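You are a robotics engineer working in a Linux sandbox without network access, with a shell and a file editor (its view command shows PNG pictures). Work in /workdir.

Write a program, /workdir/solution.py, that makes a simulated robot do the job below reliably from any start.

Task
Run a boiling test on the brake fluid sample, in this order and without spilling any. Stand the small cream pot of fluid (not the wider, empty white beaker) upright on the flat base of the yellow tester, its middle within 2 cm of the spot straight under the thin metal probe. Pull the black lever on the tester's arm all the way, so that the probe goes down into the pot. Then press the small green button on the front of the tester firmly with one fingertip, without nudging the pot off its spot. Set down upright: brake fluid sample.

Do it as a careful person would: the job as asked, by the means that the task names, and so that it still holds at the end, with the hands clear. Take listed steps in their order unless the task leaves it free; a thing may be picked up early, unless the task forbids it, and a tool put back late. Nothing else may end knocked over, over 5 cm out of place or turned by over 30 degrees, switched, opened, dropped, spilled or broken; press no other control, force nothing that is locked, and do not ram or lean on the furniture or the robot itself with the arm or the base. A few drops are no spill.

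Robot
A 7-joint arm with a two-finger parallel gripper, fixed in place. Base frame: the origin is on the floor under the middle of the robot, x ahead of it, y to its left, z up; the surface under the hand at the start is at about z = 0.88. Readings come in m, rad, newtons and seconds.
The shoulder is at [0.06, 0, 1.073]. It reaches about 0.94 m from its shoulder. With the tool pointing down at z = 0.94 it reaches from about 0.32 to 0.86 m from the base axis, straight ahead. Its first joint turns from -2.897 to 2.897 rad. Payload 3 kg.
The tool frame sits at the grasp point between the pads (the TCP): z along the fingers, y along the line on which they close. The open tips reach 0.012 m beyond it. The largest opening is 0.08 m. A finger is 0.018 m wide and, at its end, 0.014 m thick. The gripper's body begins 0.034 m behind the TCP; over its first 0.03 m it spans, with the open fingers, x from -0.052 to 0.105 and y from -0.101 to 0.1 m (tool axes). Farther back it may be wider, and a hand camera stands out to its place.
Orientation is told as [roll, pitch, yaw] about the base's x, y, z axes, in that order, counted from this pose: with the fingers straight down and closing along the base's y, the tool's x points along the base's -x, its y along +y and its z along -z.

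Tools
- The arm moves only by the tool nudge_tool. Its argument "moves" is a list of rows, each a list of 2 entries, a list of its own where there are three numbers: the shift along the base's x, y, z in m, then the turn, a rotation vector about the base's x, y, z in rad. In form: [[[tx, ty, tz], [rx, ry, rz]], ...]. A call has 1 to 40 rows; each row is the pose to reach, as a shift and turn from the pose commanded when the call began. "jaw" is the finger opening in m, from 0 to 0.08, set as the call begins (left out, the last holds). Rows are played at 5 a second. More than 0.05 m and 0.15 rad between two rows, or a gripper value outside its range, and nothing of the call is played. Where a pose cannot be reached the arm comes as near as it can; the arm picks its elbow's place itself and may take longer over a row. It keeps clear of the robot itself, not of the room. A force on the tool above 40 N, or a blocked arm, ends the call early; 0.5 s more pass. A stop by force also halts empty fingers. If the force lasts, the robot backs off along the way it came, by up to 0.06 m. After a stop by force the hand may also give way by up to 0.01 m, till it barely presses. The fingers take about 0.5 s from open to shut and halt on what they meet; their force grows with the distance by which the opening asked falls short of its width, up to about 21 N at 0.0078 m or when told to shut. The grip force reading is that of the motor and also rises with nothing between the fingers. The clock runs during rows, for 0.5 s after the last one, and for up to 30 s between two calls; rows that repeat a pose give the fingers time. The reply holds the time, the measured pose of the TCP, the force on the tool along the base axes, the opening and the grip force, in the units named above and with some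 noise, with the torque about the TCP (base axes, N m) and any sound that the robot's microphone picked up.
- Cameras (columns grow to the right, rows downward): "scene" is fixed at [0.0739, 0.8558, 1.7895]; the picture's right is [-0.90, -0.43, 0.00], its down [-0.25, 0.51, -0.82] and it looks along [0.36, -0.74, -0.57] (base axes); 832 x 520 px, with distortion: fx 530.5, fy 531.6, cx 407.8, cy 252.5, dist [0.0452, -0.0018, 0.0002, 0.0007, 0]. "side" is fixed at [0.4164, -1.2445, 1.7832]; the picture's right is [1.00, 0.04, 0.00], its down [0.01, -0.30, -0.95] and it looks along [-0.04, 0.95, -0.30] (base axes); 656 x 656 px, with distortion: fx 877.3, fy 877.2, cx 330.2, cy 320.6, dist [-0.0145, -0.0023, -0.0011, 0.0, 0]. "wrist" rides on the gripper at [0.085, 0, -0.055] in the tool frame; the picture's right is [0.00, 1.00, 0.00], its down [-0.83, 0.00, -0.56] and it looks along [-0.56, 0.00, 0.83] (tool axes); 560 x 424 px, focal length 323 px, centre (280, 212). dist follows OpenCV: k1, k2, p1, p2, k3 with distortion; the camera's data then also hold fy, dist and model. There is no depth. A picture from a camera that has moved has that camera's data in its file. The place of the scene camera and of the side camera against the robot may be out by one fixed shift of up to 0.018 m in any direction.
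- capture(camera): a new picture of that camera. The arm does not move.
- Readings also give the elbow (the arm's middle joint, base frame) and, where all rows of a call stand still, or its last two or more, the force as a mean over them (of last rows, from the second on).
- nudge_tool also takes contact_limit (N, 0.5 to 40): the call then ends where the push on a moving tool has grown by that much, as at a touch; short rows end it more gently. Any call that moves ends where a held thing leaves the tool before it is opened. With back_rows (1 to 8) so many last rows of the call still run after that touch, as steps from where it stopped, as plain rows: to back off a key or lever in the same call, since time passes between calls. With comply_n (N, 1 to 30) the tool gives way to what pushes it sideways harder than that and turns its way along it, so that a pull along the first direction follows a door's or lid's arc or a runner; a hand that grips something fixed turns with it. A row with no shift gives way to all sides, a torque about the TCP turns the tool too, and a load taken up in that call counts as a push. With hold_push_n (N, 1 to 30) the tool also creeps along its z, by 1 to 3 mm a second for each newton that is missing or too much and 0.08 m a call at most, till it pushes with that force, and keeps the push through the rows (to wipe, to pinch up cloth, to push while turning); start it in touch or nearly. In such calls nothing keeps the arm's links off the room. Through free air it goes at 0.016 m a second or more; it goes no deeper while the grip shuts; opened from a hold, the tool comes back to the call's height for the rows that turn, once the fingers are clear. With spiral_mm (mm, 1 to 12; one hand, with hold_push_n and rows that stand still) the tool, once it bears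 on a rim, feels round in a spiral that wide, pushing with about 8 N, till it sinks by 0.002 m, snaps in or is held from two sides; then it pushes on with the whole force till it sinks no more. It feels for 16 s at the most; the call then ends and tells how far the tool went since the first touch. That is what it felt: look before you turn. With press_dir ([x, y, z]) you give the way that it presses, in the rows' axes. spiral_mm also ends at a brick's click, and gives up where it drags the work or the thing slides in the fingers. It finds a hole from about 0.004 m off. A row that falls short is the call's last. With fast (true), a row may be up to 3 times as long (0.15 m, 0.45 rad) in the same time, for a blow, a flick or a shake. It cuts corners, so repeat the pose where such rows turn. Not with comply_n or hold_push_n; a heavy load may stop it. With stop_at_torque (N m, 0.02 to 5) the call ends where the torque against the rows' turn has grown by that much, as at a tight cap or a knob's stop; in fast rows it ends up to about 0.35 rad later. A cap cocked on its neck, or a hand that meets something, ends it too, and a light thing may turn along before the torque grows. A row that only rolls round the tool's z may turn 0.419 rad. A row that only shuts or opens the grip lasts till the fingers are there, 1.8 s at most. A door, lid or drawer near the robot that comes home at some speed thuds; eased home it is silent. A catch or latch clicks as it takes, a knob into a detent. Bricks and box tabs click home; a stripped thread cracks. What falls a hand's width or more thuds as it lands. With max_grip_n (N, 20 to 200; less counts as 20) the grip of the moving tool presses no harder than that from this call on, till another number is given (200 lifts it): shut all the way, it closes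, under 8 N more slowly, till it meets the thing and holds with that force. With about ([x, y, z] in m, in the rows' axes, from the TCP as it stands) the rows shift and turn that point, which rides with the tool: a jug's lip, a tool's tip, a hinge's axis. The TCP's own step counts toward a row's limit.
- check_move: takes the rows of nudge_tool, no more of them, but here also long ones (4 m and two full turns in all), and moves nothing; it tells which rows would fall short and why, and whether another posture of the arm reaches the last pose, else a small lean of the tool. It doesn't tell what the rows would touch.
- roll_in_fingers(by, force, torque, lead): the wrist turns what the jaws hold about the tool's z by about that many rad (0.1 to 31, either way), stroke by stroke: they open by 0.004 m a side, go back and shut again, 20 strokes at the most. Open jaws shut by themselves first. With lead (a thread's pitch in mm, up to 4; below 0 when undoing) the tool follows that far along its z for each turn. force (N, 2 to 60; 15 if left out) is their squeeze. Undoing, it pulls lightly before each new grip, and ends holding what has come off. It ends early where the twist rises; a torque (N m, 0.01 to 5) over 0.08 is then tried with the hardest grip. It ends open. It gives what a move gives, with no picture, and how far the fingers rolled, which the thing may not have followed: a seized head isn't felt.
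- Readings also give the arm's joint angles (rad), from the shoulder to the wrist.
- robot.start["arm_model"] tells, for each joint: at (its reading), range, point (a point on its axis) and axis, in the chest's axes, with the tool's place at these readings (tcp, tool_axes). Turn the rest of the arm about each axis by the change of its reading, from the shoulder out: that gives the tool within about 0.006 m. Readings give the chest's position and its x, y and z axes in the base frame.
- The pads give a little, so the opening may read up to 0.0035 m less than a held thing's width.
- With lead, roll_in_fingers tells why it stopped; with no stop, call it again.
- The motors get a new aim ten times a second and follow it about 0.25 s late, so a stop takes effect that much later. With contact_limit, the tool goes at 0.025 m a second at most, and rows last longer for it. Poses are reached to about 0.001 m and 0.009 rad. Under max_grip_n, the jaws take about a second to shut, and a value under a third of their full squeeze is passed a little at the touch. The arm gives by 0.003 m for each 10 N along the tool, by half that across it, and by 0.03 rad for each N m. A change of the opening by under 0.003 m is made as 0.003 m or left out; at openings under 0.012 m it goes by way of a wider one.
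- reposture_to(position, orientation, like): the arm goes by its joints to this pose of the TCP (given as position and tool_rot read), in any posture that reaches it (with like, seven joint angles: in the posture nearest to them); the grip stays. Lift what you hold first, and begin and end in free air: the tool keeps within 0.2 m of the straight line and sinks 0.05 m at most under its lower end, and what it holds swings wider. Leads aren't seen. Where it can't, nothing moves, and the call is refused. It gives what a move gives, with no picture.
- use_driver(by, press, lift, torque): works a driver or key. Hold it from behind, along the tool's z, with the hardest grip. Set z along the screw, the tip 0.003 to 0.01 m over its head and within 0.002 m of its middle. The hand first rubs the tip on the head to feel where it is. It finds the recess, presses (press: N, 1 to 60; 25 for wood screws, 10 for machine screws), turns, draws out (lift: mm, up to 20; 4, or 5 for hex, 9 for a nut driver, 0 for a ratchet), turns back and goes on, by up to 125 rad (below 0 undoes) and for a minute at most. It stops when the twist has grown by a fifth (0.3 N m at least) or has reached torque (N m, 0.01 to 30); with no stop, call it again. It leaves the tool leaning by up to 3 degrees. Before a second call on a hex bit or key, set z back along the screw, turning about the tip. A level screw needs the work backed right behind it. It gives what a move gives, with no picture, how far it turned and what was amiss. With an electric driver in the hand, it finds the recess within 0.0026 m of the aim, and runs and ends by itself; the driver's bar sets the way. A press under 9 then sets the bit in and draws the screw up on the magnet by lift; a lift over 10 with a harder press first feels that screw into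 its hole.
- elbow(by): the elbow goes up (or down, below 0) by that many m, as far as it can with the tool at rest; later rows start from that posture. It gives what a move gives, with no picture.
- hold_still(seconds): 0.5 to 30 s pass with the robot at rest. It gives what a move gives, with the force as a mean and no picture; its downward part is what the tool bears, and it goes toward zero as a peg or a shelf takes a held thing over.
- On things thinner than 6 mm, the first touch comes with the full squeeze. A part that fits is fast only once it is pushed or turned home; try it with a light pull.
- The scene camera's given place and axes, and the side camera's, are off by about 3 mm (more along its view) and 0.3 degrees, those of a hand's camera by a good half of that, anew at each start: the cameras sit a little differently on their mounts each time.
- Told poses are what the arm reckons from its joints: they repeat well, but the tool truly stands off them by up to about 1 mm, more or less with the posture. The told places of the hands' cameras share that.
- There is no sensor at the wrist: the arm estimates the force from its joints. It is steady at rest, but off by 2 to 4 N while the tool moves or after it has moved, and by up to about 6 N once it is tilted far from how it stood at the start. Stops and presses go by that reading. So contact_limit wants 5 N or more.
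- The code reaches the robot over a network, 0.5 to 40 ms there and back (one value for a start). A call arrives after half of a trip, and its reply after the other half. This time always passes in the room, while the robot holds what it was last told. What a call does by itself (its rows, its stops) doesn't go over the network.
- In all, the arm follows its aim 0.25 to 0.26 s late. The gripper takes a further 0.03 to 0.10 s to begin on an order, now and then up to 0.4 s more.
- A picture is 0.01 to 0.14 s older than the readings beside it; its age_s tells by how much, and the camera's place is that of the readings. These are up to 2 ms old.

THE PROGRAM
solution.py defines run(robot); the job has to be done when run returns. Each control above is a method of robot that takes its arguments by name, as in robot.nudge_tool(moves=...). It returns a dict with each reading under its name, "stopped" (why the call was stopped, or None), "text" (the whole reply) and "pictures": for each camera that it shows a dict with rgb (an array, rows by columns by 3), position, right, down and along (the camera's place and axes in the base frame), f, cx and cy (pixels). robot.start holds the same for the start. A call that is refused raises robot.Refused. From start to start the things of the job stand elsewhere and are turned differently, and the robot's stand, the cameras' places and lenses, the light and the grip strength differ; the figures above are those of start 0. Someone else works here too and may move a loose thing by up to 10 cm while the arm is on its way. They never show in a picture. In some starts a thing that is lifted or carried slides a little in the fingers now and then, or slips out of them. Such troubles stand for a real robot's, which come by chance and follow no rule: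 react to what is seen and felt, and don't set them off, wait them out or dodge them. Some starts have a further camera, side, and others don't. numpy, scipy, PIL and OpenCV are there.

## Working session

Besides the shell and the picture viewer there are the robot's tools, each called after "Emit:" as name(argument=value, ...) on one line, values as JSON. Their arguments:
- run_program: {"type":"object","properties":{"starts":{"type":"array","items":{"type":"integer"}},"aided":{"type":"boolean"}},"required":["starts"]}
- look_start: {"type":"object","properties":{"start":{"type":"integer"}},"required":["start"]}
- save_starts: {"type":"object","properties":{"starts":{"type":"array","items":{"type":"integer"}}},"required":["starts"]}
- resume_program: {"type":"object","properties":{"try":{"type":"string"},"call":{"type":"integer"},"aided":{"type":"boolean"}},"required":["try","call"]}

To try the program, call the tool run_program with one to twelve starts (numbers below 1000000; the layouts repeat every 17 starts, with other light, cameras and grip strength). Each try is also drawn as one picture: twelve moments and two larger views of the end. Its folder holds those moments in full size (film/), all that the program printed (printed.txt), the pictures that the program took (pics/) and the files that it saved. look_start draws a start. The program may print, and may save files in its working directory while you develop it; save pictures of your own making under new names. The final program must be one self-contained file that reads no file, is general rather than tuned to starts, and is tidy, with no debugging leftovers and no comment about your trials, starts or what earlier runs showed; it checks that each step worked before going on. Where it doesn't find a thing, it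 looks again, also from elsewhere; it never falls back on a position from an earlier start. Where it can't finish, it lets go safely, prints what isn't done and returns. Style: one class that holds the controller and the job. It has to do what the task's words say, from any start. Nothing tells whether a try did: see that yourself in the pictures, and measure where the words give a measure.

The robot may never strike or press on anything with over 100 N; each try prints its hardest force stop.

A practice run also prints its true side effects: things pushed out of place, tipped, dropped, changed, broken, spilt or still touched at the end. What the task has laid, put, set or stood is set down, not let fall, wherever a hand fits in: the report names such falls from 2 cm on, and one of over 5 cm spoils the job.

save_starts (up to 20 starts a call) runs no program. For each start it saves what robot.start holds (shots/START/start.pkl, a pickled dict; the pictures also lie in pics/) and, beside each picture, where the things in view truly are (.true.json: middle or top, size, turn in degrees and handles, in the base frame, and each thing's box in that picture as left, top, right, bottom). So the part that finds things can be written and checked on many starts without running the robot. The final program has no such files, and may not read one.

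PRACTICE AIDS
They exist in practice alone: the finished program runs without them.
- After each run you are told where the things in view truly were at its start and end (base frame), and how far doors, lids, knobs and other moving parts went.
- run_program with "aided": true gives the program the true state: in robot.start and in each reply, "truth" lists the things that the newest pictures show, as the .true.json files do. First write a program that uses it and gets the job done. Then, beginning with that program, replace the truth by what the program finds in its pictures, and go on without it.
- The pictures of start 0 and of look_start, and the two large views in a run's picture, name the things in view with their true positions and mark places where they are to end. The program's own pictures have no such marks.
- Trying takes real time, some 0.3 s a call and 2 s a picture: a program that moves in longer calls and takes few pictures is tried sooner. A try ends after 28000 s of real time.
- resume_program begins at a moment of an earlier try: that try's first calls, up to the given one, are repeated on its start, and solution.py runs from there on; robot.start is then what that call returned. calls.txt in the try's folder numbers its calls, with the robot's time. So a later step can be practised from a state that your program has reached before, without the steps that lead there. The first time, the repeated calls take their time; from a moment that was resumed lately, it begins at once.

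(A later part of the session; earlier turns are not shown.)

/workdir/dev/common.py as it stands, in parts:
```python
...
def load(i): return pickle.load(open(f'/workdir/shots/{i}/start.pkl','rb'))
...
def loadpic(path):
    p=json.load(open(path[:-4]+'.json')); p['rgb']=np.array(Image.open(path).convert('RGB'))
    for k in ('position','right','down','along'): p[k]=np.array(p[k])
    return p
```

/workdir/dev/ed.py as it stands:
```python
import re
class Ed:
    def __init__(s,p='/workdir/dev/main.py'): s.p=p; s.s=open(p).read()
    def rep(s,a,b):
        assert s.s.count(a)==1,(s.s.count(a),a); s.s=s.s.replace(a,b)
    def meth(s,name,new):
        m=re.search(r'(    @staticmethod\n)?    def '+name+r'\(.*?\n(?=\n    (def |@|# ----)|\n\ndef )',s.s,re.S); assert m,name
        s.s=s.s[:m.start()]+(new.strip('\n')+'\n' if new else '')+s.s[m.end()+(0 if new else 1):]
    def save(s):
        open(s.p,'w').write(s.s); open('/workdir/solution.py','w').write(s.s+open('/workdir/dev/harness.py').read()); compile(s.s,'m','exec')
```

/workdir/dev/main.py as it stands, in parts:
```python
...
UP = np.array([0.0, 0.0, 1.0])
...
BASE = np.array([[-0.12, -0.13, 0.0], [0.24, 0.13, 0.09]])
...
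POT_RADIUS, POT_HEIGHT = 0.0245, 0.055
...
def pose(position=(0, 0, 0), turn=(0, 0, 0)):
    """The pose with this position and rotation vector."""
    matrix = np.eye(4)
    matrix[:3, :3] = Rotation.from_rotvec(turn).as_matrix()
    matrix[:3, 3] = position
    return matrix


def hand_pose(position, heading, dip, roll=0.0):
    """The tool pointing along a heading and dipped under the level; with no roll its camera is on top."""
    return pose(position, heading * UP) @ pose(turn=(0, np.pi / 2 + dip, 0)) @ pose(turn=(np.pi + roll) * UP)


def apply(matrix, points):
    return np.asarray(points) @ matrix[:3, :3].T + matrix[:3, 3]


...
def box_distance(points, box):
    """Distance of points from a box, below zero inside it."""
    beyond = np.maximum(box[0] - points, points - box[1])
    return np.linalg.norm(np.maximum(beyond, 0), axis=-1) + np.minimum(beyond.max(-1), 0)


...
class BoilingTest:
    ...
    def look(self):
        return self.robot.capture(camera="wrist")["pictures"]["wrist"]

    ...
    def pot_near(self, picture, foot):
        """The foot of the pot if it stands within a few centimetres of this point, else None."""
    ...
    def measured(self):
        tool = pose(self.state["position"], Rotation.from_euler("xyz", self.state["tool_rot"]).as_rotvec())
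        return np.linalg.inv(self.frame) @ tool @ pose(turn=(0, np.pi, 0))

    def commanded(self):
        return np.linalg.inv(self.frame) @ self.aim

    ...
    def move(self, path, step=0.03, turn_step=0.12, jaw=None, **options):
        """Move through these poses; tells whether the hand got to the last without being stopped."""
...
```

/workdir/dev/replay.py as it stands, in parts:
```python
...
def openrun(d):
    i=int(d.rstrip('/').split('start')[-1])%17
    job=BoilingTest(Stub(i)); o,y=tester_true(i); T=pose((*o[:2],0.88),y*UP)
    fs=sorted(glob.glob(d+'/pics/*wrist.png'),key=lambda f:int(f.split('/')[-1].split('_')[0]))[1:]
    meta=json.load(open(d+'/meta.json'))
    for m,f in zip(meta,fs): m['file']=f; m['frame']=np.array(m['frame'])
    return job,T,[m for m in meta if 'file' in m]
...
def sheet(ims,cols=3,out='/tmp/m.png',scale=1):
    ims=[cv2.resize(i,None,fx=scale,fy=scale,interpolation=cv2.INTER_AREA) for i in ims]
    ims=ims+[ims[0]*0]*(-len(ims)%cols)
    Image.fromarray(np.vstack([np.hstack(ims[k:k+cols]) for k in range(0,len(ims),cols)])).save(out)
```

```bash
cd /workdir && sed -n 330,520p dev/main.py
```

```text
        self.move([pose(0.02 * UP) @ self.commanded() @ pose(-0.06 * UP)], step=0.005, contact_limit=8)

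    # ---- Plans: each is (what the step needs to know, the path that the hand is to take)

    def carry_plans(self):
        """Ways to carry the pot, the roomiest first.

        Only a low hand fits under the probe. Where that has no room at the pot, a steep hand
        takes the pot to a free spot on the tester's base, to be gripped anew there.
        """
        support, lift = ("bench", 0.08) if self.pot[2] < SEAT[2] / 2 else ("base", 0.04)
        skip = ("pot", support)
        picks = []
        for dip, heading in itertools.product((LOW_DIP, *np.radians([50, 65, 80])), np.radians(np.arange(-75, 76, 7.5))):
            grasp = self.grasp_pose(self.pot, heading, dip)
            # The pot rises a little backward, or else whichever way leaves it the most room.
            drifts = 0.02 * np.array([np.cross(grasp[:3, 1], UP), (-1, 0, 0), (0, 0, 0), (0, 1, 0), (0, -1, 0)])
            gaps = self.distance(self.pot + POT_HEIGHT * UP + drifts, skip) - POT_RADIUS
            hover = pose(lift * UP + drifts[np.argmax(np.minimum(gaps, 0.016))]) @ grasp
            room = min(self.hand_room([hover, grasp], jaw, skip) for jaw in (OPEN, 2 * POT_RADIUS))
            if room > 0.002:
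                merit = min(room, 0.018) - 0.004 * abs(heading) - (0.009 + 0.001 * dip if dip > LOW_DIP else 0)
                picks.append((merit, dip, grasp, hover))
        plans = []
        for _, dip, grasp, hover in sorted(picks, key=lambda pick: -pick[0]):
            spots = REGRASP_SPOTS if dip > LOW_DIP else [SEAT]
            for heading, spot in itertools.product(np.radians([0, -25, 25]), spots):
                place = self.grasp_pose(spot, heading, dip)
                plans.append(((grasp, hover, place), [hover, grasp, *self.carry_path(hover, place), place]))
        return plans

    @staticmethod
    def grasp_pose(foot, heading, dip):
        return hand_pose(foot + GRIP_HEIGHT * UP, heading, dip) @ pose(-PAD_AHEAD * UP)

    @staticmethod
    def carry_path(hover, place):
        """Up to above the tester's base, across to just short of the place, and in."""
        short = pose(0.04 * np.cross(place[:3, 1], UP) + 0.025 * UP) @ place
        lifted = hover.copy()
        lifted[2, 3] = short[2, 3]
        return [lifted, short, pose(0.012 * UP) @ place]

    def lever_plans(self):
        plans = []
        for roll, lean in itertools.product((np.pi / 2, -np.pi / 2), np.radians([0, 20, -20, 35, -35])):
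            hold = pose(turn=(lean, 0, 0)) @ pose(turn=roll * UP)
            arc = [self.lever_pose(angle, LEVER_GRIP, hold) for angle in np.linspace(self.lever, LEVER_TRAVEL + 0.1, 9)]
            path = [self.lever_pose(self.lever, LEVER_CLEAR, hold), *arc, self.lever_pose(LEVER_TRAVEL, LEVER_CLEAR, hold)]
            if self.hand_room(path, OPEN, skip=("lever",)) > 0.006:
                plans.append((abs(lean), hold, path))
        return [plan[1:] for plan in sorted(plans, key=lambda plan: plan[0])]

    @staticmethod
    def lever_direction(angle):
        return np.array([-np.cos(LEVER_RISE - angle), 0, np.sin(LEVER_RISE - angle)])

    def lever_pose(self, angle, distance, hold):
        """The hand on the line of the lever, pointing at the pivot, then turned by `hold`."""
        return hand_pose(PIVOT + distance * self.lever_direction(angle), 0, LEVER_RISE - angle) @ hold

    def hand_lever_angle(self):
        back, _, rise = self.measured()[:3, 3] - PIVOT
        return LEVER_RISE - np.arctan2(rise, -back)

    def button_plans(self):
        """Ways to put the leading edge of one fingertip on the button, the other finger beside it."""
        plans = []
        for dip, heading, side in itertools.product(np.radians([20, 35, 50]), np.radians([0, -15, 15]), (-1, 1)):
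            tip = (0.007, side * (PRESS_JAW + FINGER_THICKNESS) / 2, FINGER_REACH)
            touch = hand_pose(BUTTON, heading, dip) @ pose(-np.array(tip))
            ready, home = (pose((depth, 0, 0)) @ touch for depth in (-0.012, 0.025))
            if heading * side <= 0 and self.hand_room([ready, touch], PRESS_JAW, skip=("button",)) > 0.008:
                plans.append(((ready, home), [ready, home, ready, pose((-0.02, 0, 0.1)) @ ready]))
        return plans

    # ---- Seeing

    def look(self):
        return self.robot.capture(camera="wrist")["pictures"]["wrist"]

    def view_from(self, position, dip_degrees):
        """Take a picture with the hand at this place, facing the tester as squarely as the arm allows."""
        headings = np.radians([0, 15, -15, 30, -30, 45, -45])
        self.approach([(None, [hand_pose(position, heading, np.radians(dip_degrees))]) for heading in headings])
        return self.look()

    @staticmethod
    def project(picture, points):
        """Pixels of base-frame points in a wrist picture."""
        seen = (points - picture["position"]) @ np.transpose([picture["right"], picture["down"], picture["along"]])
        return picture["f"] * seen[..., :2] / np.maximum(seen[..., 2:], 0.01) + [picture["cx"], picture["cy"]]

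    def colours(self, picture, points, blur=0.6):
        """The colours that a wrist picture shows at these points; NaN outside of it."""
        pixels = self.project(picture, apply(self.frame, points)).astype(np.float32).reshape(1, -1, 2)
        image = cv2.GaussianBlur(np.asarray(picture["rgb"], np.float32), (0, 0), blur)
        parts = [cv2.remap(image, pixels[:, first:first + 30000], None, cv2.INTER_LINEAR, borderValue=(np.nan,) * 3)
                 for first in range(0, pixels.shape[1], 30000)]
        return np.hstack(parts).reshape(np.shape(points))

    @staticmethod
    def yellow_mask(picture):
        """The tester's paint, at a quarter of the picture's size."""
        return (yellowness(cv2.blur(np.asarray(picture["rgb"], np.float32), (3, 3))[::4, ::4]) > 0.6).astype(np.uint8)

    def yellow_spot(self, picture):
        """Roughly where the largest yellow thing in a picture is (base frame), or None."""
        count, _, stats, middles = cv2.connectedComponentsWithStats(self.yellow_mask(picture))
        areas = stats[1:, cv2.CC_STAT_AREA]
        if count < 2 or areas.max() < 100:
            return None
        right, down = (4 * middles[1 + areas.argmax()] - [picture["cx"], picture["cy"]]) / picture["f"]
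        ray = np.dot([right, down, 1], [picture["right"], picture["down"], picture["along"]])
        return picture["position"] + ray * (BENCH_Z + 0.12 - picture["position"][2]) / ray[2] if ray[2] < 0 else None

    def recognise_tester(self, picture):
        """Match the tester's shape to the yellow in a picture; its green button confirms the match."""
        spot, mask = self.yellow_spot(picture), self.yellow_mask(picture)
        if spot is None:
            return False
        corners = np.array([list(itertools.product(*box.T)) for box in (BASE, COLUMN, BEAM)])

        def frame(guess):
            return pose((*guess[:2], BENCH_Z), guess[2] * UP) @ pose((-BASE[:, 0].mean(), 0, 0))

        def overlap(guess):
            shape = np.zeros_like(mask)
            for pixels in self.project(picture, apply(frame(guess), corners)):
                cv2.fillConvexPoly(shape, cv2.convexHull(pixels.round().astype(np.int32)), 1, shift=2)
            return np.count_nonzero(shape & mask) / np.count_nonzero(shape | mask)

        matches = [climb(lambda guesses: list(map(overlap, guesses)), (*spot[:2], turn), (0.04, 0.04, 0.2))
                   for turn in np.arange(12) * np.pi / 6]
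        for score, guess in sorted(matches, key=lambda match: -match[0]):
            self.frame = frame(guess)
            if score > 0.5 and self.fit_tester([picture]) and self.button_seen(picture):
                return True
        self.frame = np.eye(4)
        return False

    @staticmethod
    def tester_outline(eye):
        """Points on the outlines of the tester's rounded boxes as seen from `eye`, and their normals."""
        points, normals = [], []
        for box, rounding in ((BASE, 0.008), (COLUMN, 0.004), (BEAM, 0.004)):
            core = box + [[rounding], [-rounding]]
            for along, first, second in itertools.product(range(3), (0, 1), (0, 1)):
                across = [(along + 1) % 3, (along + 2) % 3]
                ends = core.copy()
                ends[:, across] = core[[first, second], across]
                normal = np.cross(np.eye(3)[along], eye - ends[0])
                outward = np.sign(normal[across]) * [2 * first - 1, 2 * second - 1]
                if outward[0] == outward[1]:
                    normal *= outward[0] / np.linalg.norm(normal)
                    points.append(grid(*ends, 0.008)[1:-1] + rounding * normal)
                    normals.append(np.tile(normal, (len(points[-1]), 1)))
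        return np.vstack(points), np.vstack(normals)

    def fit_tester(self, pictures):
        """Refine the tester's frame on the edges of its paint; tells whether they agree with it."""
        for reach in (0.03, 0.015, 0.006, 0.006):
            offsets = np.linspace(-reach, reach, 41)
            slopes, misses = [], []
            for picture in pictures:
                points, normals = self.tester_outline(apply(np.linalg.inv(self.frame), picture["position"]))
                rgb = self.colours(picture, points[:, None] + offsets[:, None] * normals[:, None])
                edge = (yellowness(rgb[:, 0]) > 0.55) & (yellowness(rgb[:, -1]) < 0.4)
                fall = np.maximum(-np.diff(rgb[edge, :, 1] - rgb[edge, :, 2]), 1e-3) ** 4
                misses.append(fall @ (offsets[1:] + offsets[:-1]) / 2 / fall.sum(1))
                slopes.append(np.column_stack([normals[:, :2], np.cross(points, normals)[:, 2]])[edge])
            slopes, misses = np.vstack(slopes), np.concatenate(misses)
            if len(misses) < 40:
                return False
            fit = least_squares(lambda change: slopes @ change - misses, np.zeros(3), loss="cauchy", f_scale=reach / 3)
            self.frame = self.frame @ pose((*fit.x[:2], 0), fit.x[2] * UP)
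        return np.mean(np.abs(fit.fun) < 0.004) > 0.7

    def button_seen(self, picture):
        red, green, blue = self.colours(picture, grid(BUTTON - (0, 0.012, 0.012), BUTTON + (0, 0.012, 0.012), 0.003)).T
        return np.mean(green > 1.2 * np.maximum(red, blue)) > 0.25

    def lamp_lit(self, picture):
        """Whether the DONE lamp is about as bright as the paint round it, or brighter."""
        lamp = self.colours(picture, grid(LAMP - (0, 0.004, 0.004), LAMP + (0, 0.004, 0.004), 0.002))
        paint = self.colours(picture, grid((BASE[0, 0], -0.06, 0.05), (BASE[0, 0], -0.04, 0.07), 0.005))
        return np.percentile(lamp[:, 1], 25) > 0.8 * np.median(paint[:, 1])

    def seen_lever_angle(self, picture):
        """The angle at which the black handle stands out best from what is on either side of it."""
        def contrast(angle):
```

```bash
cd /workdir && ls runs/009_start14/pics | head -20; cat > /tmp/a.py <<'E'
import sys; sys.path.insert(0,'/workdir/dev')
from replay import *
job,T,meta=openrun('/workdir/runs/009_start14')
ims=[loadpic(m['file'])['rgb'] for m in meta[:6]]
print([m['who'] for m in meta[:6]])
sheet(ims)
E
python /tmp/a.py
```

```text
000_scene.json
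000_scene.png
000_side.json
000_side.png
000_wrist.json
000_wrist.png
002_wrist.json
002_wrist.png
006_wrist.json
006_wrist.png
009_wrist.json
009_wrist.png
013_wrist.json
013_wrist.png
017_wrist.json
017_wrist.png
019_wrist.json
019_wrist.png
025_wrist.json
025_wrist.png
['look<find_tester', 'look<view_from<find_tester', 'look<view_from<find_tester', 'look<view_from<survey', 'look<pick_pot<seat_pot', 'look<pick_pot<seat_pot']
```

View /tmp/m.png

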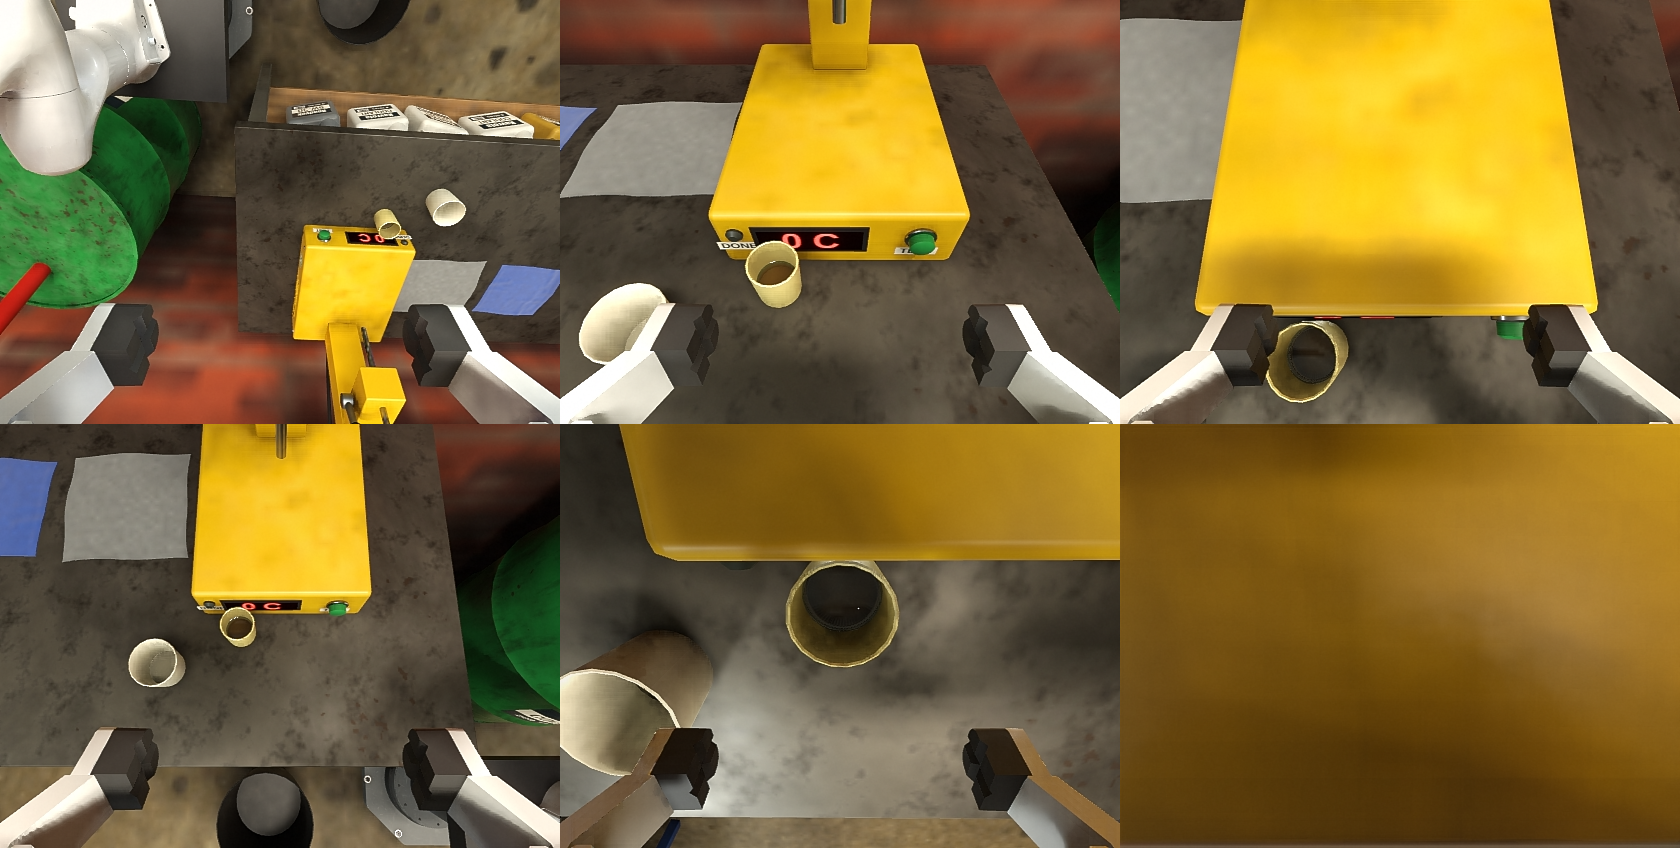

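```bash
cd /workdir && head -1 runs/009_start14/log.txt; for s in 2 3 7 9 12; do echo == $s; head -1 runs/009_start$s/log.txt; grep -A3 -B1 "nudge press_button" runs/009_start$s/log.txt | sed -E 's/ q \[[^]]*\]//; s/nudge //' | cut -c1-330; done; cat runs/009_start14/calls.txt | head -5; python - <<'E'
import sys; sys.path.insert(0,'/workdir/dev')
from common import *
import numpy as np
for i in range(0,57):
    s=load(i); print(i,s['position'],s['tool_rot'],s['joint angles'])
E
```

```text
1.0 nudge swing_to<find_tester 22 {} p [-0.5148, -0.2145, 0.6006] F [-0.7, 0.6, 0.3] w 0.0799 q [1.56, -0.31, 0.1, 1.26, 0.03, 2.18, 1.6] pot [-0.151, 0.066, 0.028] 0 stops so far: 1 stopped in row 2: the arm was blocked (arm near the robot's body); the commanded pose is now the measured one
== 2
1.8 nudge swing_to<find_tester 6 {} p [-0.3486, -0.2679, 0.6006] F [1.4, 1.0, 0.4] w 0.08 q [0.7, -0.6, 0.0, 1.57, -0.03, 1.97, 0.12] pot [-0.191, 0.004, 0.028] 0
82.2 travel<approach<press_button 16 {'jaw': 0.036} p [-0.1601, -0.108, 0.0526] F [-1.4, 3.6, -2.5] w 0.0357 pot [0.001, 0.0, 0.117] 0 lev 74.5
88.1 press_button 38 {'contact_limit': 26} p [-0.1463, -0.1081, 0.0527] F [-5.6, 0.5, -1.5] w 0.0355 pot [0.001, 0.0, 0.117] 0 lev 74.5 heard: click stopped in row 27: the force on the tool changed by as much as was asked; the commanded pose now lies on the row's line, as far along as the tool got
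89.2 travel<press_button 3 {} p [-0.1583, -0.1088, 0.0524] F [-3.4, 1.8, -2.1] w 0.0357 pot [0.001, 0.0, 0.117] 0 lev 74.5
90.9 travel<press_button 6 {} p [-0.1792, -0.1092, 0.1515] F [-2.0, 3.4, -4.1] w 0.0357 pot [0.001, 0.0, 0.117] 0 lev 74.5
92.9 travel<approach<view_from 7 {'jaw': 0.08} p [-0.2574, 0.0011, 0.1993] F [-1.9, 2.3, -2.1] w 0.08 pot [0.001, 0.0, 0.117] 0 lev 74.5
== 3
1.8 nudge swing_to<find_tester 6 {} p [-0.3273, -0.2036, 0.6244] F [-0.9, 0.8, -0.5] w 0.0799 q [0.42, -0.55, 0.06, 1.45, 0.03, 2.04, 0.04] pot [-0.25, 0.167, 0.028] 0
84.2 travel<approach<press_button 16 {'jaw': 0.036} p [-0.162, -0.1098, 0.0525] F [0.8, 0.1, -2.0] w 0.0365 pot [0.0, 0.0, 0.117] 0 lev 74.5
90.3 press_button 38 {'contact_limit': 26} p [-0.1465, -0.1101, 0.0526] F [-5.7, -1.5, 0.3] w 0.036 pot [0.0, 0.0, 0.117] 0 lev 74.5 heard: click stopped in row 28: the force on the tool changed by as much as was asked; the commanded pose now lies on the row's line, as far along as the tool got
91.5 travel<press_button 3 {} p [-0.1604, -0.11, 0.0527] F [0.5, -1.4, -0.6] w 0.0365 pot [0.0, 0.0, 0.117] 0 lev 74.5
93.2 travel<press_button 6 {} p [-0.1805, -0.1102, 0.1523] F [-0.2, 1.4, -1.7] w 0.0365 pot [0.0, 0.0, 0.117] 0 lev 74.5
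95.1 travel<approach<view_from 7 {'jaw': 0.08} p [-0.2593, 0.0, 0.2001] F [-0.7, -0.7, -1.5] w 0.0794 pot [0.0, 0.0, 0.117] 0 lev 74.5
== 7
3.6 nudge swing_to<find_tester 15 {} p [-0.332, -0.1949, 0.6005] F [-0.6, 0.2, -1.1] w 0.0801 q [-0.62, -0.6, -0.3, 1.53, -0.23, 1.97, 0.09] pot [-0.153, 0.023, 0.028] 0
82.8 travel<approach<press_button 16 {'jaw': 0.036} p [-0.1591, -0.1088, 0.0525] F [-5.6, -1.5, 0.9] w 0.0355 pot [0.001, 0.0, 0.117] 0 lev 74.5
88.5 press_button 38 {'contact_limit': 26} p [-0.146, -0.1089, 0.0526] F [-5.2, 1.1, -0.9] w 0.0354 pot [0.001, 0.0, 0.117] 0 lev 74.5 heard: click stopped in row 26: the force on the tool changed by as much as was asked; the commanded pose now lies on the row's line, as far along as the tool got
89.6 travel<press_button 3 {} p [-0.1579, -0.1085, 0.0523] F [-4.1, -1.3, -1.9] w 0.0355 pot [0.001, 0.0, 0.117] 0 lev 74.5
91.3 travel<press_button 6 {} p [-0.1784, -0.1092, 0.1524] F [-4.3, -1.2, 1.4] w 0.0355 pot [0.001, 0.0, 0.117] 0 lev 74.5
93.3 travel<approach<view_from 7 {'jaw': 0.08} p [-0.2574, 0.0006, 0.2004] F [-4.4, -2.1, -1.0] w 0.0797 pot [0.001, 0.0, 0.117] 0 lev 74.5
== 9
3.6 nudge swing_to<find_tester 15 {} p [-0.3457, -0.2715, 0.6003] F [-0.6, 0.7, -0.3] w 0.0799 q [1.05, -0.62, -0.15, 1.57, -0.18, 1.98, 0.28] pot [-0.155, -0.047, 0.028] 0
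83.4 travel<approach<press_button 16 {'jaw': 0.036} p [-0.1591, -0.1082, 0.0527] F [2.6, -0.4, -1.2] w 0.0356 pot [0.001, 0.001, 0.117] 0 lev 74.5
89.0 press_button 38 {'contact_limit': 26} p [-0.1465, -0.1082, 0.0525] F [-3.2, -0.1, -2.1] w 0.0353 pot [0.001, 0.001, 0.117] 0 lev 74.5 heard: click stopped in row 25: the force on the tool changed by as much as was asked; the commanded pose now lies on the row's line, as far along as the tool got
90.1 travel<press_button 3 {} p [-0.1584, -0.1089, 0.0525] F [0.8, 0.3, -2.8] w 0.0356 pot [0.001, 0.001, 0.117] 0 lev 74.5
91.8 travel<press_button 6 {} p [-0.1781, -0.1095, 0.1517] F [0.7, 1.1, -3.1] w 0.0356 pot [0.001, 0.001, 0.117] 0 lev 74.5
93.8 travel<approach<view_from 7 {'jaw': 0.08} p [-0.2569, 0.0014, 0.1999] F [0.2, -0.6, -2.4] w 0.0799 pot [0.001, 0.001, 0.117] 0 lev 74.5
== 12
3.4 nudge swing_to<find_tester 13 {} p [-0.3128, 0.2967, 0.6275] F [4.6, -0.5, 1.5] w 0.0799 q [1.22, -0.49, -0.05, 1.4, -0.08, 2.03, 0.21] pot [-0.23, -0.034, 0.028] 0
84.7 travel<approach<press_button 16 {'jaw': 0.036} p [-0.1602, -0.1083, 0.053] F [6.1, 0.3, 3.0] w 0.036 pot [0.002, 0.001, 0.117] 0 lev 74.5
91.0 press_button 38 {'contact_limit': 26} p [-0.1459, -0.1092, 0.0525] F [3.9, -3.9, 2.7] w 0.036 pot [0.002, 0.001, 0.117] 0 lev 74.5 heard: click stopped in row 29: the force on the tool changed by as much as was asked; the commanded pose now lies on the row's line, as far along as the tool got
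92.2 travel<press_button 3 {} p [-0.1585, -0.1073, 0.0531] F [6.8, 0.2, 1.4] w 0.036 pot [0.002, 0.001, 0.117] 0 lev 74.5
93.9 travel<press_button 6 {} p [-0.1792, -0.1072, 0.1519] F [5.6, -0.1, 2.5] w 0.036 pot [0.002, 0.001, 0.117] 0 lev 74.5
95.9 travel<approach<view_from 7 {'jaw': 0.08} p [-0.257, 0.0027, 0.2] F [6.2, 0.8, 1.5] w 0.0797 pot [0.002, 0.001, 0.117] 0 lev 74.5
1 1.0 s nudge_tool
2 1.0 s capture
3 1.4 s check_move
4 7.5 s nudge_tool
5 7.6 s capture
0 [0.2306, 0.2448, 1.5043] [0.0, 0.0, 0.002] [0.848, -0.339, 0.065, 1.197, 0.03, 2.283, 0.927]
1 [-0.0111, -0.3355, 1.4807] [-0.002, 0.0, -0.002] [-1.682, -0.295, -0.063, 1.251, -0.021, 2.182, -1.756]
2 [0.2943, 0.1607, 1.4808] [0.002, -0.002, 0.0] [0.559, -0.454, 0.023, 1.389, 0.012, 2.204, 0.586]
3 [0.3151, 0.1157, 1.504] [0.0, 0.0, 0.0] [0.3, -0.389, 0.066, 1.243, 0.033, 2.286, 0.384]
4 [0.259, 0.2143, 1.4804] [0.0, 0.002, 0.0] [0.682, -0.433, 0.073, 1.372, 0.038, 2.203, 0.773]
5 [0.336, 0.0014, 1.4804] [0.0, 0.0, 0.0] [0.012, -0.473, -0.003, 1.403, -0.002, 2.211, 0.009]
6 [0.335, 0.0252, 1.5132] [0.0, -0.002, 0.0] [0.016, -0.365, 0.04, 1.183, 0.019, 2.323, 0.066]
7 [0.323, -0.092, 1.4806] [0.0, 0.0, 0.0] [-0.272, -0.468, -0.031, 1.4, -0.017, 2.21, -0.312]
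8 [0.3342, 0.0328, 1.5079] [0.0, 0.002, 0.002] [0.042, -0.384, 0.04, 1.222, 0.021, 2.306, 0.093]
9 [0.1937, 0.2742, 1.4804] [0.0, 0.0, 0.0] [0.983, -0.4, 0.075, 1.344, 0.037, 2.196, 1.073]
10 [0.2898, 0.1703, 1.4803] [0.0, 0.0, 0.0] [0.602, -0.449, 0.017, 1.386, 0.01, 2.204, 0.625]
11 [0.2543, 0.2192, 1.4806] [0.0, 0.0, 0.0] [0.703, -0.433, 0.075, 1.37, 0.04, 2.203, 0.794]
12 [0.1303, 0.3088, 1.5079] [0.002, 0.0, 0.0] [1.089, -0.279, 0.162, 1.124, 0.059, 2.29, 1.285]
13 [0.1989, 0.2708, 1.4806] [0.0, 0.0, 0.0] [0.958, -0.403, 0.077, 1.347, 0.038, 2.196, 1.051]
14 [0.0148, 0.3356, 1.4805] [-0.002, 0.0, 0.002] [1.562, -0.307, 0.093, 1.264, 0.033, 2.185, 1.667]
15 [0.0448, 0.3332, 1.4803] [-0.002, 0.0, 0.0] [1.223, -0.335, 0.243, 1.276, 0.098, 2.19, 1.511]
16 [-0.0134, 0.3358, 1.4797] [-0.003, -0.002, -0.002] [1.911, -0.291, -0.082, 1.25, -0.03, 2.185, 1.817]
17 [0.1717, 0.2885, 1.4806] [0.0, 0.0, 0.002] [0.969, -0.393, 0.133, 1.335, 0.063, 2.196, 1.126]
18 [0.2794, -0.1871, 1.4802] [0.0, 0.002, 0.0] [-0.38, -0.454, -0.168, 1.379, -0.091, 2.21, -0.586]
19 [0.2579, 0.2154, 1.4805] [0.0, 0.0, 0.0] [0.576, -0.438, 0.133, 1.372, 0.07, 2.204, 0.738]
20 [0.2882, 0.1722, 1.4803] [0.0, 0.0, 0.0] [0.541, -0.45, 0.054, 1.386, 0.03, 2.204, 0.607]
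21 [0.1977, 0.2716, 1.4806] [0.0, 0.0, 0.0] [0.843, -0.407, 0.143, 1.346, 0.07, 2.197, 1.018]
22 [0.3361, -0.0108, 1.4804] [0.0, 0.0, 0.0] [-0.003, -0.473, -0.017, 1.403, -0.01, 2.211, -0.026]
23 [0.2638, 0.2077, 1.4807] [0.0, 0.0, -0.004] [0.682, -0.436, 0.059, 1.374, 0.031, 2.203, 0.757]
24 [0.3126, -0.1227, 1.4798] [0.0, 0.0, 0.0] [-0.11, -0.475, -0.171, 1.395, -0.098, 2.213, -0.321]
25 [0.2654, 0.2057, 1.4805] [0.0, 0.0, 0.0] [0.675, -0.436, 0.058, 1.375, 0.03, 2.203, 0.747]
26 [0.2294, 0.2448, 1.4807] [0.0, 0.0, 0.0] [0.817, -0.419, 0.08, 1.36, 0.042, 2.199, 0.915]
27 [0.1, 0.3202, 1.4802] [-0.002, 0.002, 0.0] [1.203, -0.356, 0.145, 1.304, 0.063, 2.19, 1.377]
28 [0.3126, 0.1225, 1.4802] [0.0, 0.0, 0.0] [0.415, -0.463, 0.017, 1.396, 0.009, 2.208, 0.436]
29 [0.0875, 0.3247, 1.4806] [-0.002, 0.0, 0.003] [1.148, -0.351, 0.204, 1.292, 0.086, 2.194, 1.386]
30 [0.2543, 0.2191, 1.4806] [0.002, 0.0, 0.0] [0.592, -0.438, 0.133, 1.37, 0.072, 2.204, 0.754]
31 [-0.0183, 0.3355, 1.5145] [0.001, -0.002, -0.002] [1.794, -0.152, 0.007, 0.965, -0.002, 2.327, 1.801]
32 [0.3321, 0.0509, 1.4804] [0.0, 0.002, 0.0] [0.014, -0.475, 0.084, 1.401, 0.049, 2.213, 0.119]
33 [0.2397, 0.2351, 1.481] [0.003, 0.0, 0.002] [0.77, -0.426, 0.079, 1.363, 0.044, 2.199, 0.866]
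34 [0.1706, 0.2891, 1.4801] [0.0, 0.001, 0.0] [0.974, -0.393, 0.131, 1.337, 0.063, 2.194, 1.131]
35 [0.0586, -0.3308, 1.5062] [0.0, 0.0, -0.002] [-1.508, -0.237, -0.045, 1.094, -0.014, 2.285, -1.56]
36 [0.2701, 0.1999, 1.4804] [0.002, 0.0, 0.002] [0.524, -0.445, 0.124, 1.377, 0.066, 2.204, 0.674]
37 [0.2086, 0.2636, 1.5054] [0.0, 0.002, -0.002] [1.011, -0.323, 0.026, 1.182, 0.014, 2.283, 1.045]
38 [0.2956, 0.1593, 1.4804] [0.0, 0.0, 0.0] [0.545, -0.454, 0.026, 1.389, 0.014, 2.204, 0.576]
39 [0.2473, -0.2268, 1.4806] [0.001, -0.002, 0.0] [-0.829, -0.428, -0.028, 1.368, -0.012, 2.201, -0.862]
40 [0.2291, 0.2465, 1.4804] [0.0, 0.0, -0.001] [0.75, -0.421, 0.119, 1.358, 0.061, 2.199, 0.897]
41 [0.3083, -0.1312, 1.5175] [-0.002, -0.002, 0.002] [-0.374, -0.339, -0.061, 1.14, -0.028, 2.337, -0.452]
42 [0.2437, 0.2312, 1.4804] [0.0, 0.0, 0.0] [0.705, -0.429, 0.105, 1.367, 0.054, 2.201, 0.833]
43 [0.0393, 0.3333, 1.4807] [0.0, 0.0, 0.0] [1.426, -0.321, 0.131, 1.274, 0.051, 2.187, 1.578]
44 [0.2898, 0.1693, 1.4805] [0.0, 0.0, 0.0] [0.616, -0.449, 0.01, 1.386, 0.005, 2.206, 0.628]
45 [0.0313, 0.3342, 1.4802] [0.0, 0.0, 0.0] [1.374, -0.323, 0.178, 1.272, 0.068, 2.185, 1.583]
46 [0.2415, 0.2334, 1.4805] [0.002, 0.0, 0.0] [0.763, -0.426, 0.079, 1.365, 0.042, 2.201, 0.859]
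47 [0.2414, 0.2332, 1.4806] [0.0, 0.0, 0.0] [0.712, -0.428, 0.106, 1.365, 0.054, 2.201, 0.841]
48 [0.3167, 0.1125, 1.5091] [0.0, 0.0, 0.0] [0.393, -0.37, 0.01, 1.206, 0.005, 2.306, 0.405]
49 [0.0912, 0.3235, 1.4803] [-0.002, 0.002, 0.002] [1.234, -0.349, 0.145, 1.297, 0.063, 2.19, 1.405]
50 [0.1964, 0.2721, 1.4807] [0.0, 0.0, 0.0] [0.969, -0.401, 0.077, 1.346, 0.037, 2.197, 1.061]
51 [0.185, 0.2801, 1.4802] [0.0, 0.002, 0.0] [0.969, -0.396, 0.103, 1.342, 0.051, 2.196, 1.091]
52 [0.2141, -0.2585, 1.4801] [0.0, 0.0, 0.0] [-0.951, -0.41, -0.045, 1.356, -0.023, 2.196, -1.005]
53 [0.3269, 0.0774, 1.5003] [0.003, -0.002, -0.003] [0.122, -0.412, 0.082, 1.276, 0.047, 2.274, 0.23]
54 [0.2576, 0.2152, 1.4809] [0.0, 0.0, 0.0] [0.703, -0.433, 0.066, 1.372, 0.035, 2.203, 0.784]
55 [0.3217, 0.0965, 1.4801] [0.0, 0.0, 0.0] [0.298, -0.468, 0.028, 1.4, 0.016, 2.208, 0.332]
56 [0.3358, -0.0038, 1.4807] [0.0, 0.0, 0.002] [0.002, -0.473, -0.009, 1.403, -0.005, 2.211, -0.009]
```

```bash
cd /workdir && cat > /tmp/e.py <<'E'
import sys; sys.path.insert(0,'/workdir/dev')
from ed import Ed
e=Ed()
e.rep('''            between = self.pot_near(self.look(), seen)
''','''            between = seen if self.behind_base(seen) else self.pot_near(self.look(), seen)
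''')
e.rep('''    def track_held_pot(self):''','''    def behind_base(self, foot):
        """Whether the tester's base hides the rim of a pot at this point from the hand's camera."""
        sight = np.linspace(apply(self.measured(), CAMERA), foot + (POT_RADIUS / 2, 0, POT_HEIGHT), 50)
        return box_distance(sight, BASE).min() < 0

    def track_held_pot(self):''')
e.rep('''OPEN, PRESS_JAW = 0.08, 0.036
''','''CAMERA = np.array([0.085, 0.0, -0.055])
OPEN, PRESS_JAW = 0.08, 0.036
''')
e.meth('swing_to','''
    def swing_to(self, bearing):
        """Swing round the robot's axis at the height of the start, to look out along a bearing (base frame)."""
        x, y, height = self.state["position"]
        radius, now = np.hypot(x, y), np.arctan2(y, x)
        arc = [hand_pose((radius * np.cos(angle), radius * np.sin(angle), height), angle, np.radians(78), np.pi)
               for angle in np.linspace(now, bearing, 2 + int(abs(bearing - now) / 0.3))]
        # The hand leans out before it rolls, which keeps it clear of the forearm.
        start = self.commanded()
        self.move([start @ pose(turn=np.cross(UP, arc[0][:3, 2] @ start[:3, :3])), *arc])
''')
e.save()
E
python /tmp/e.py
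```

```text
(no output)
```

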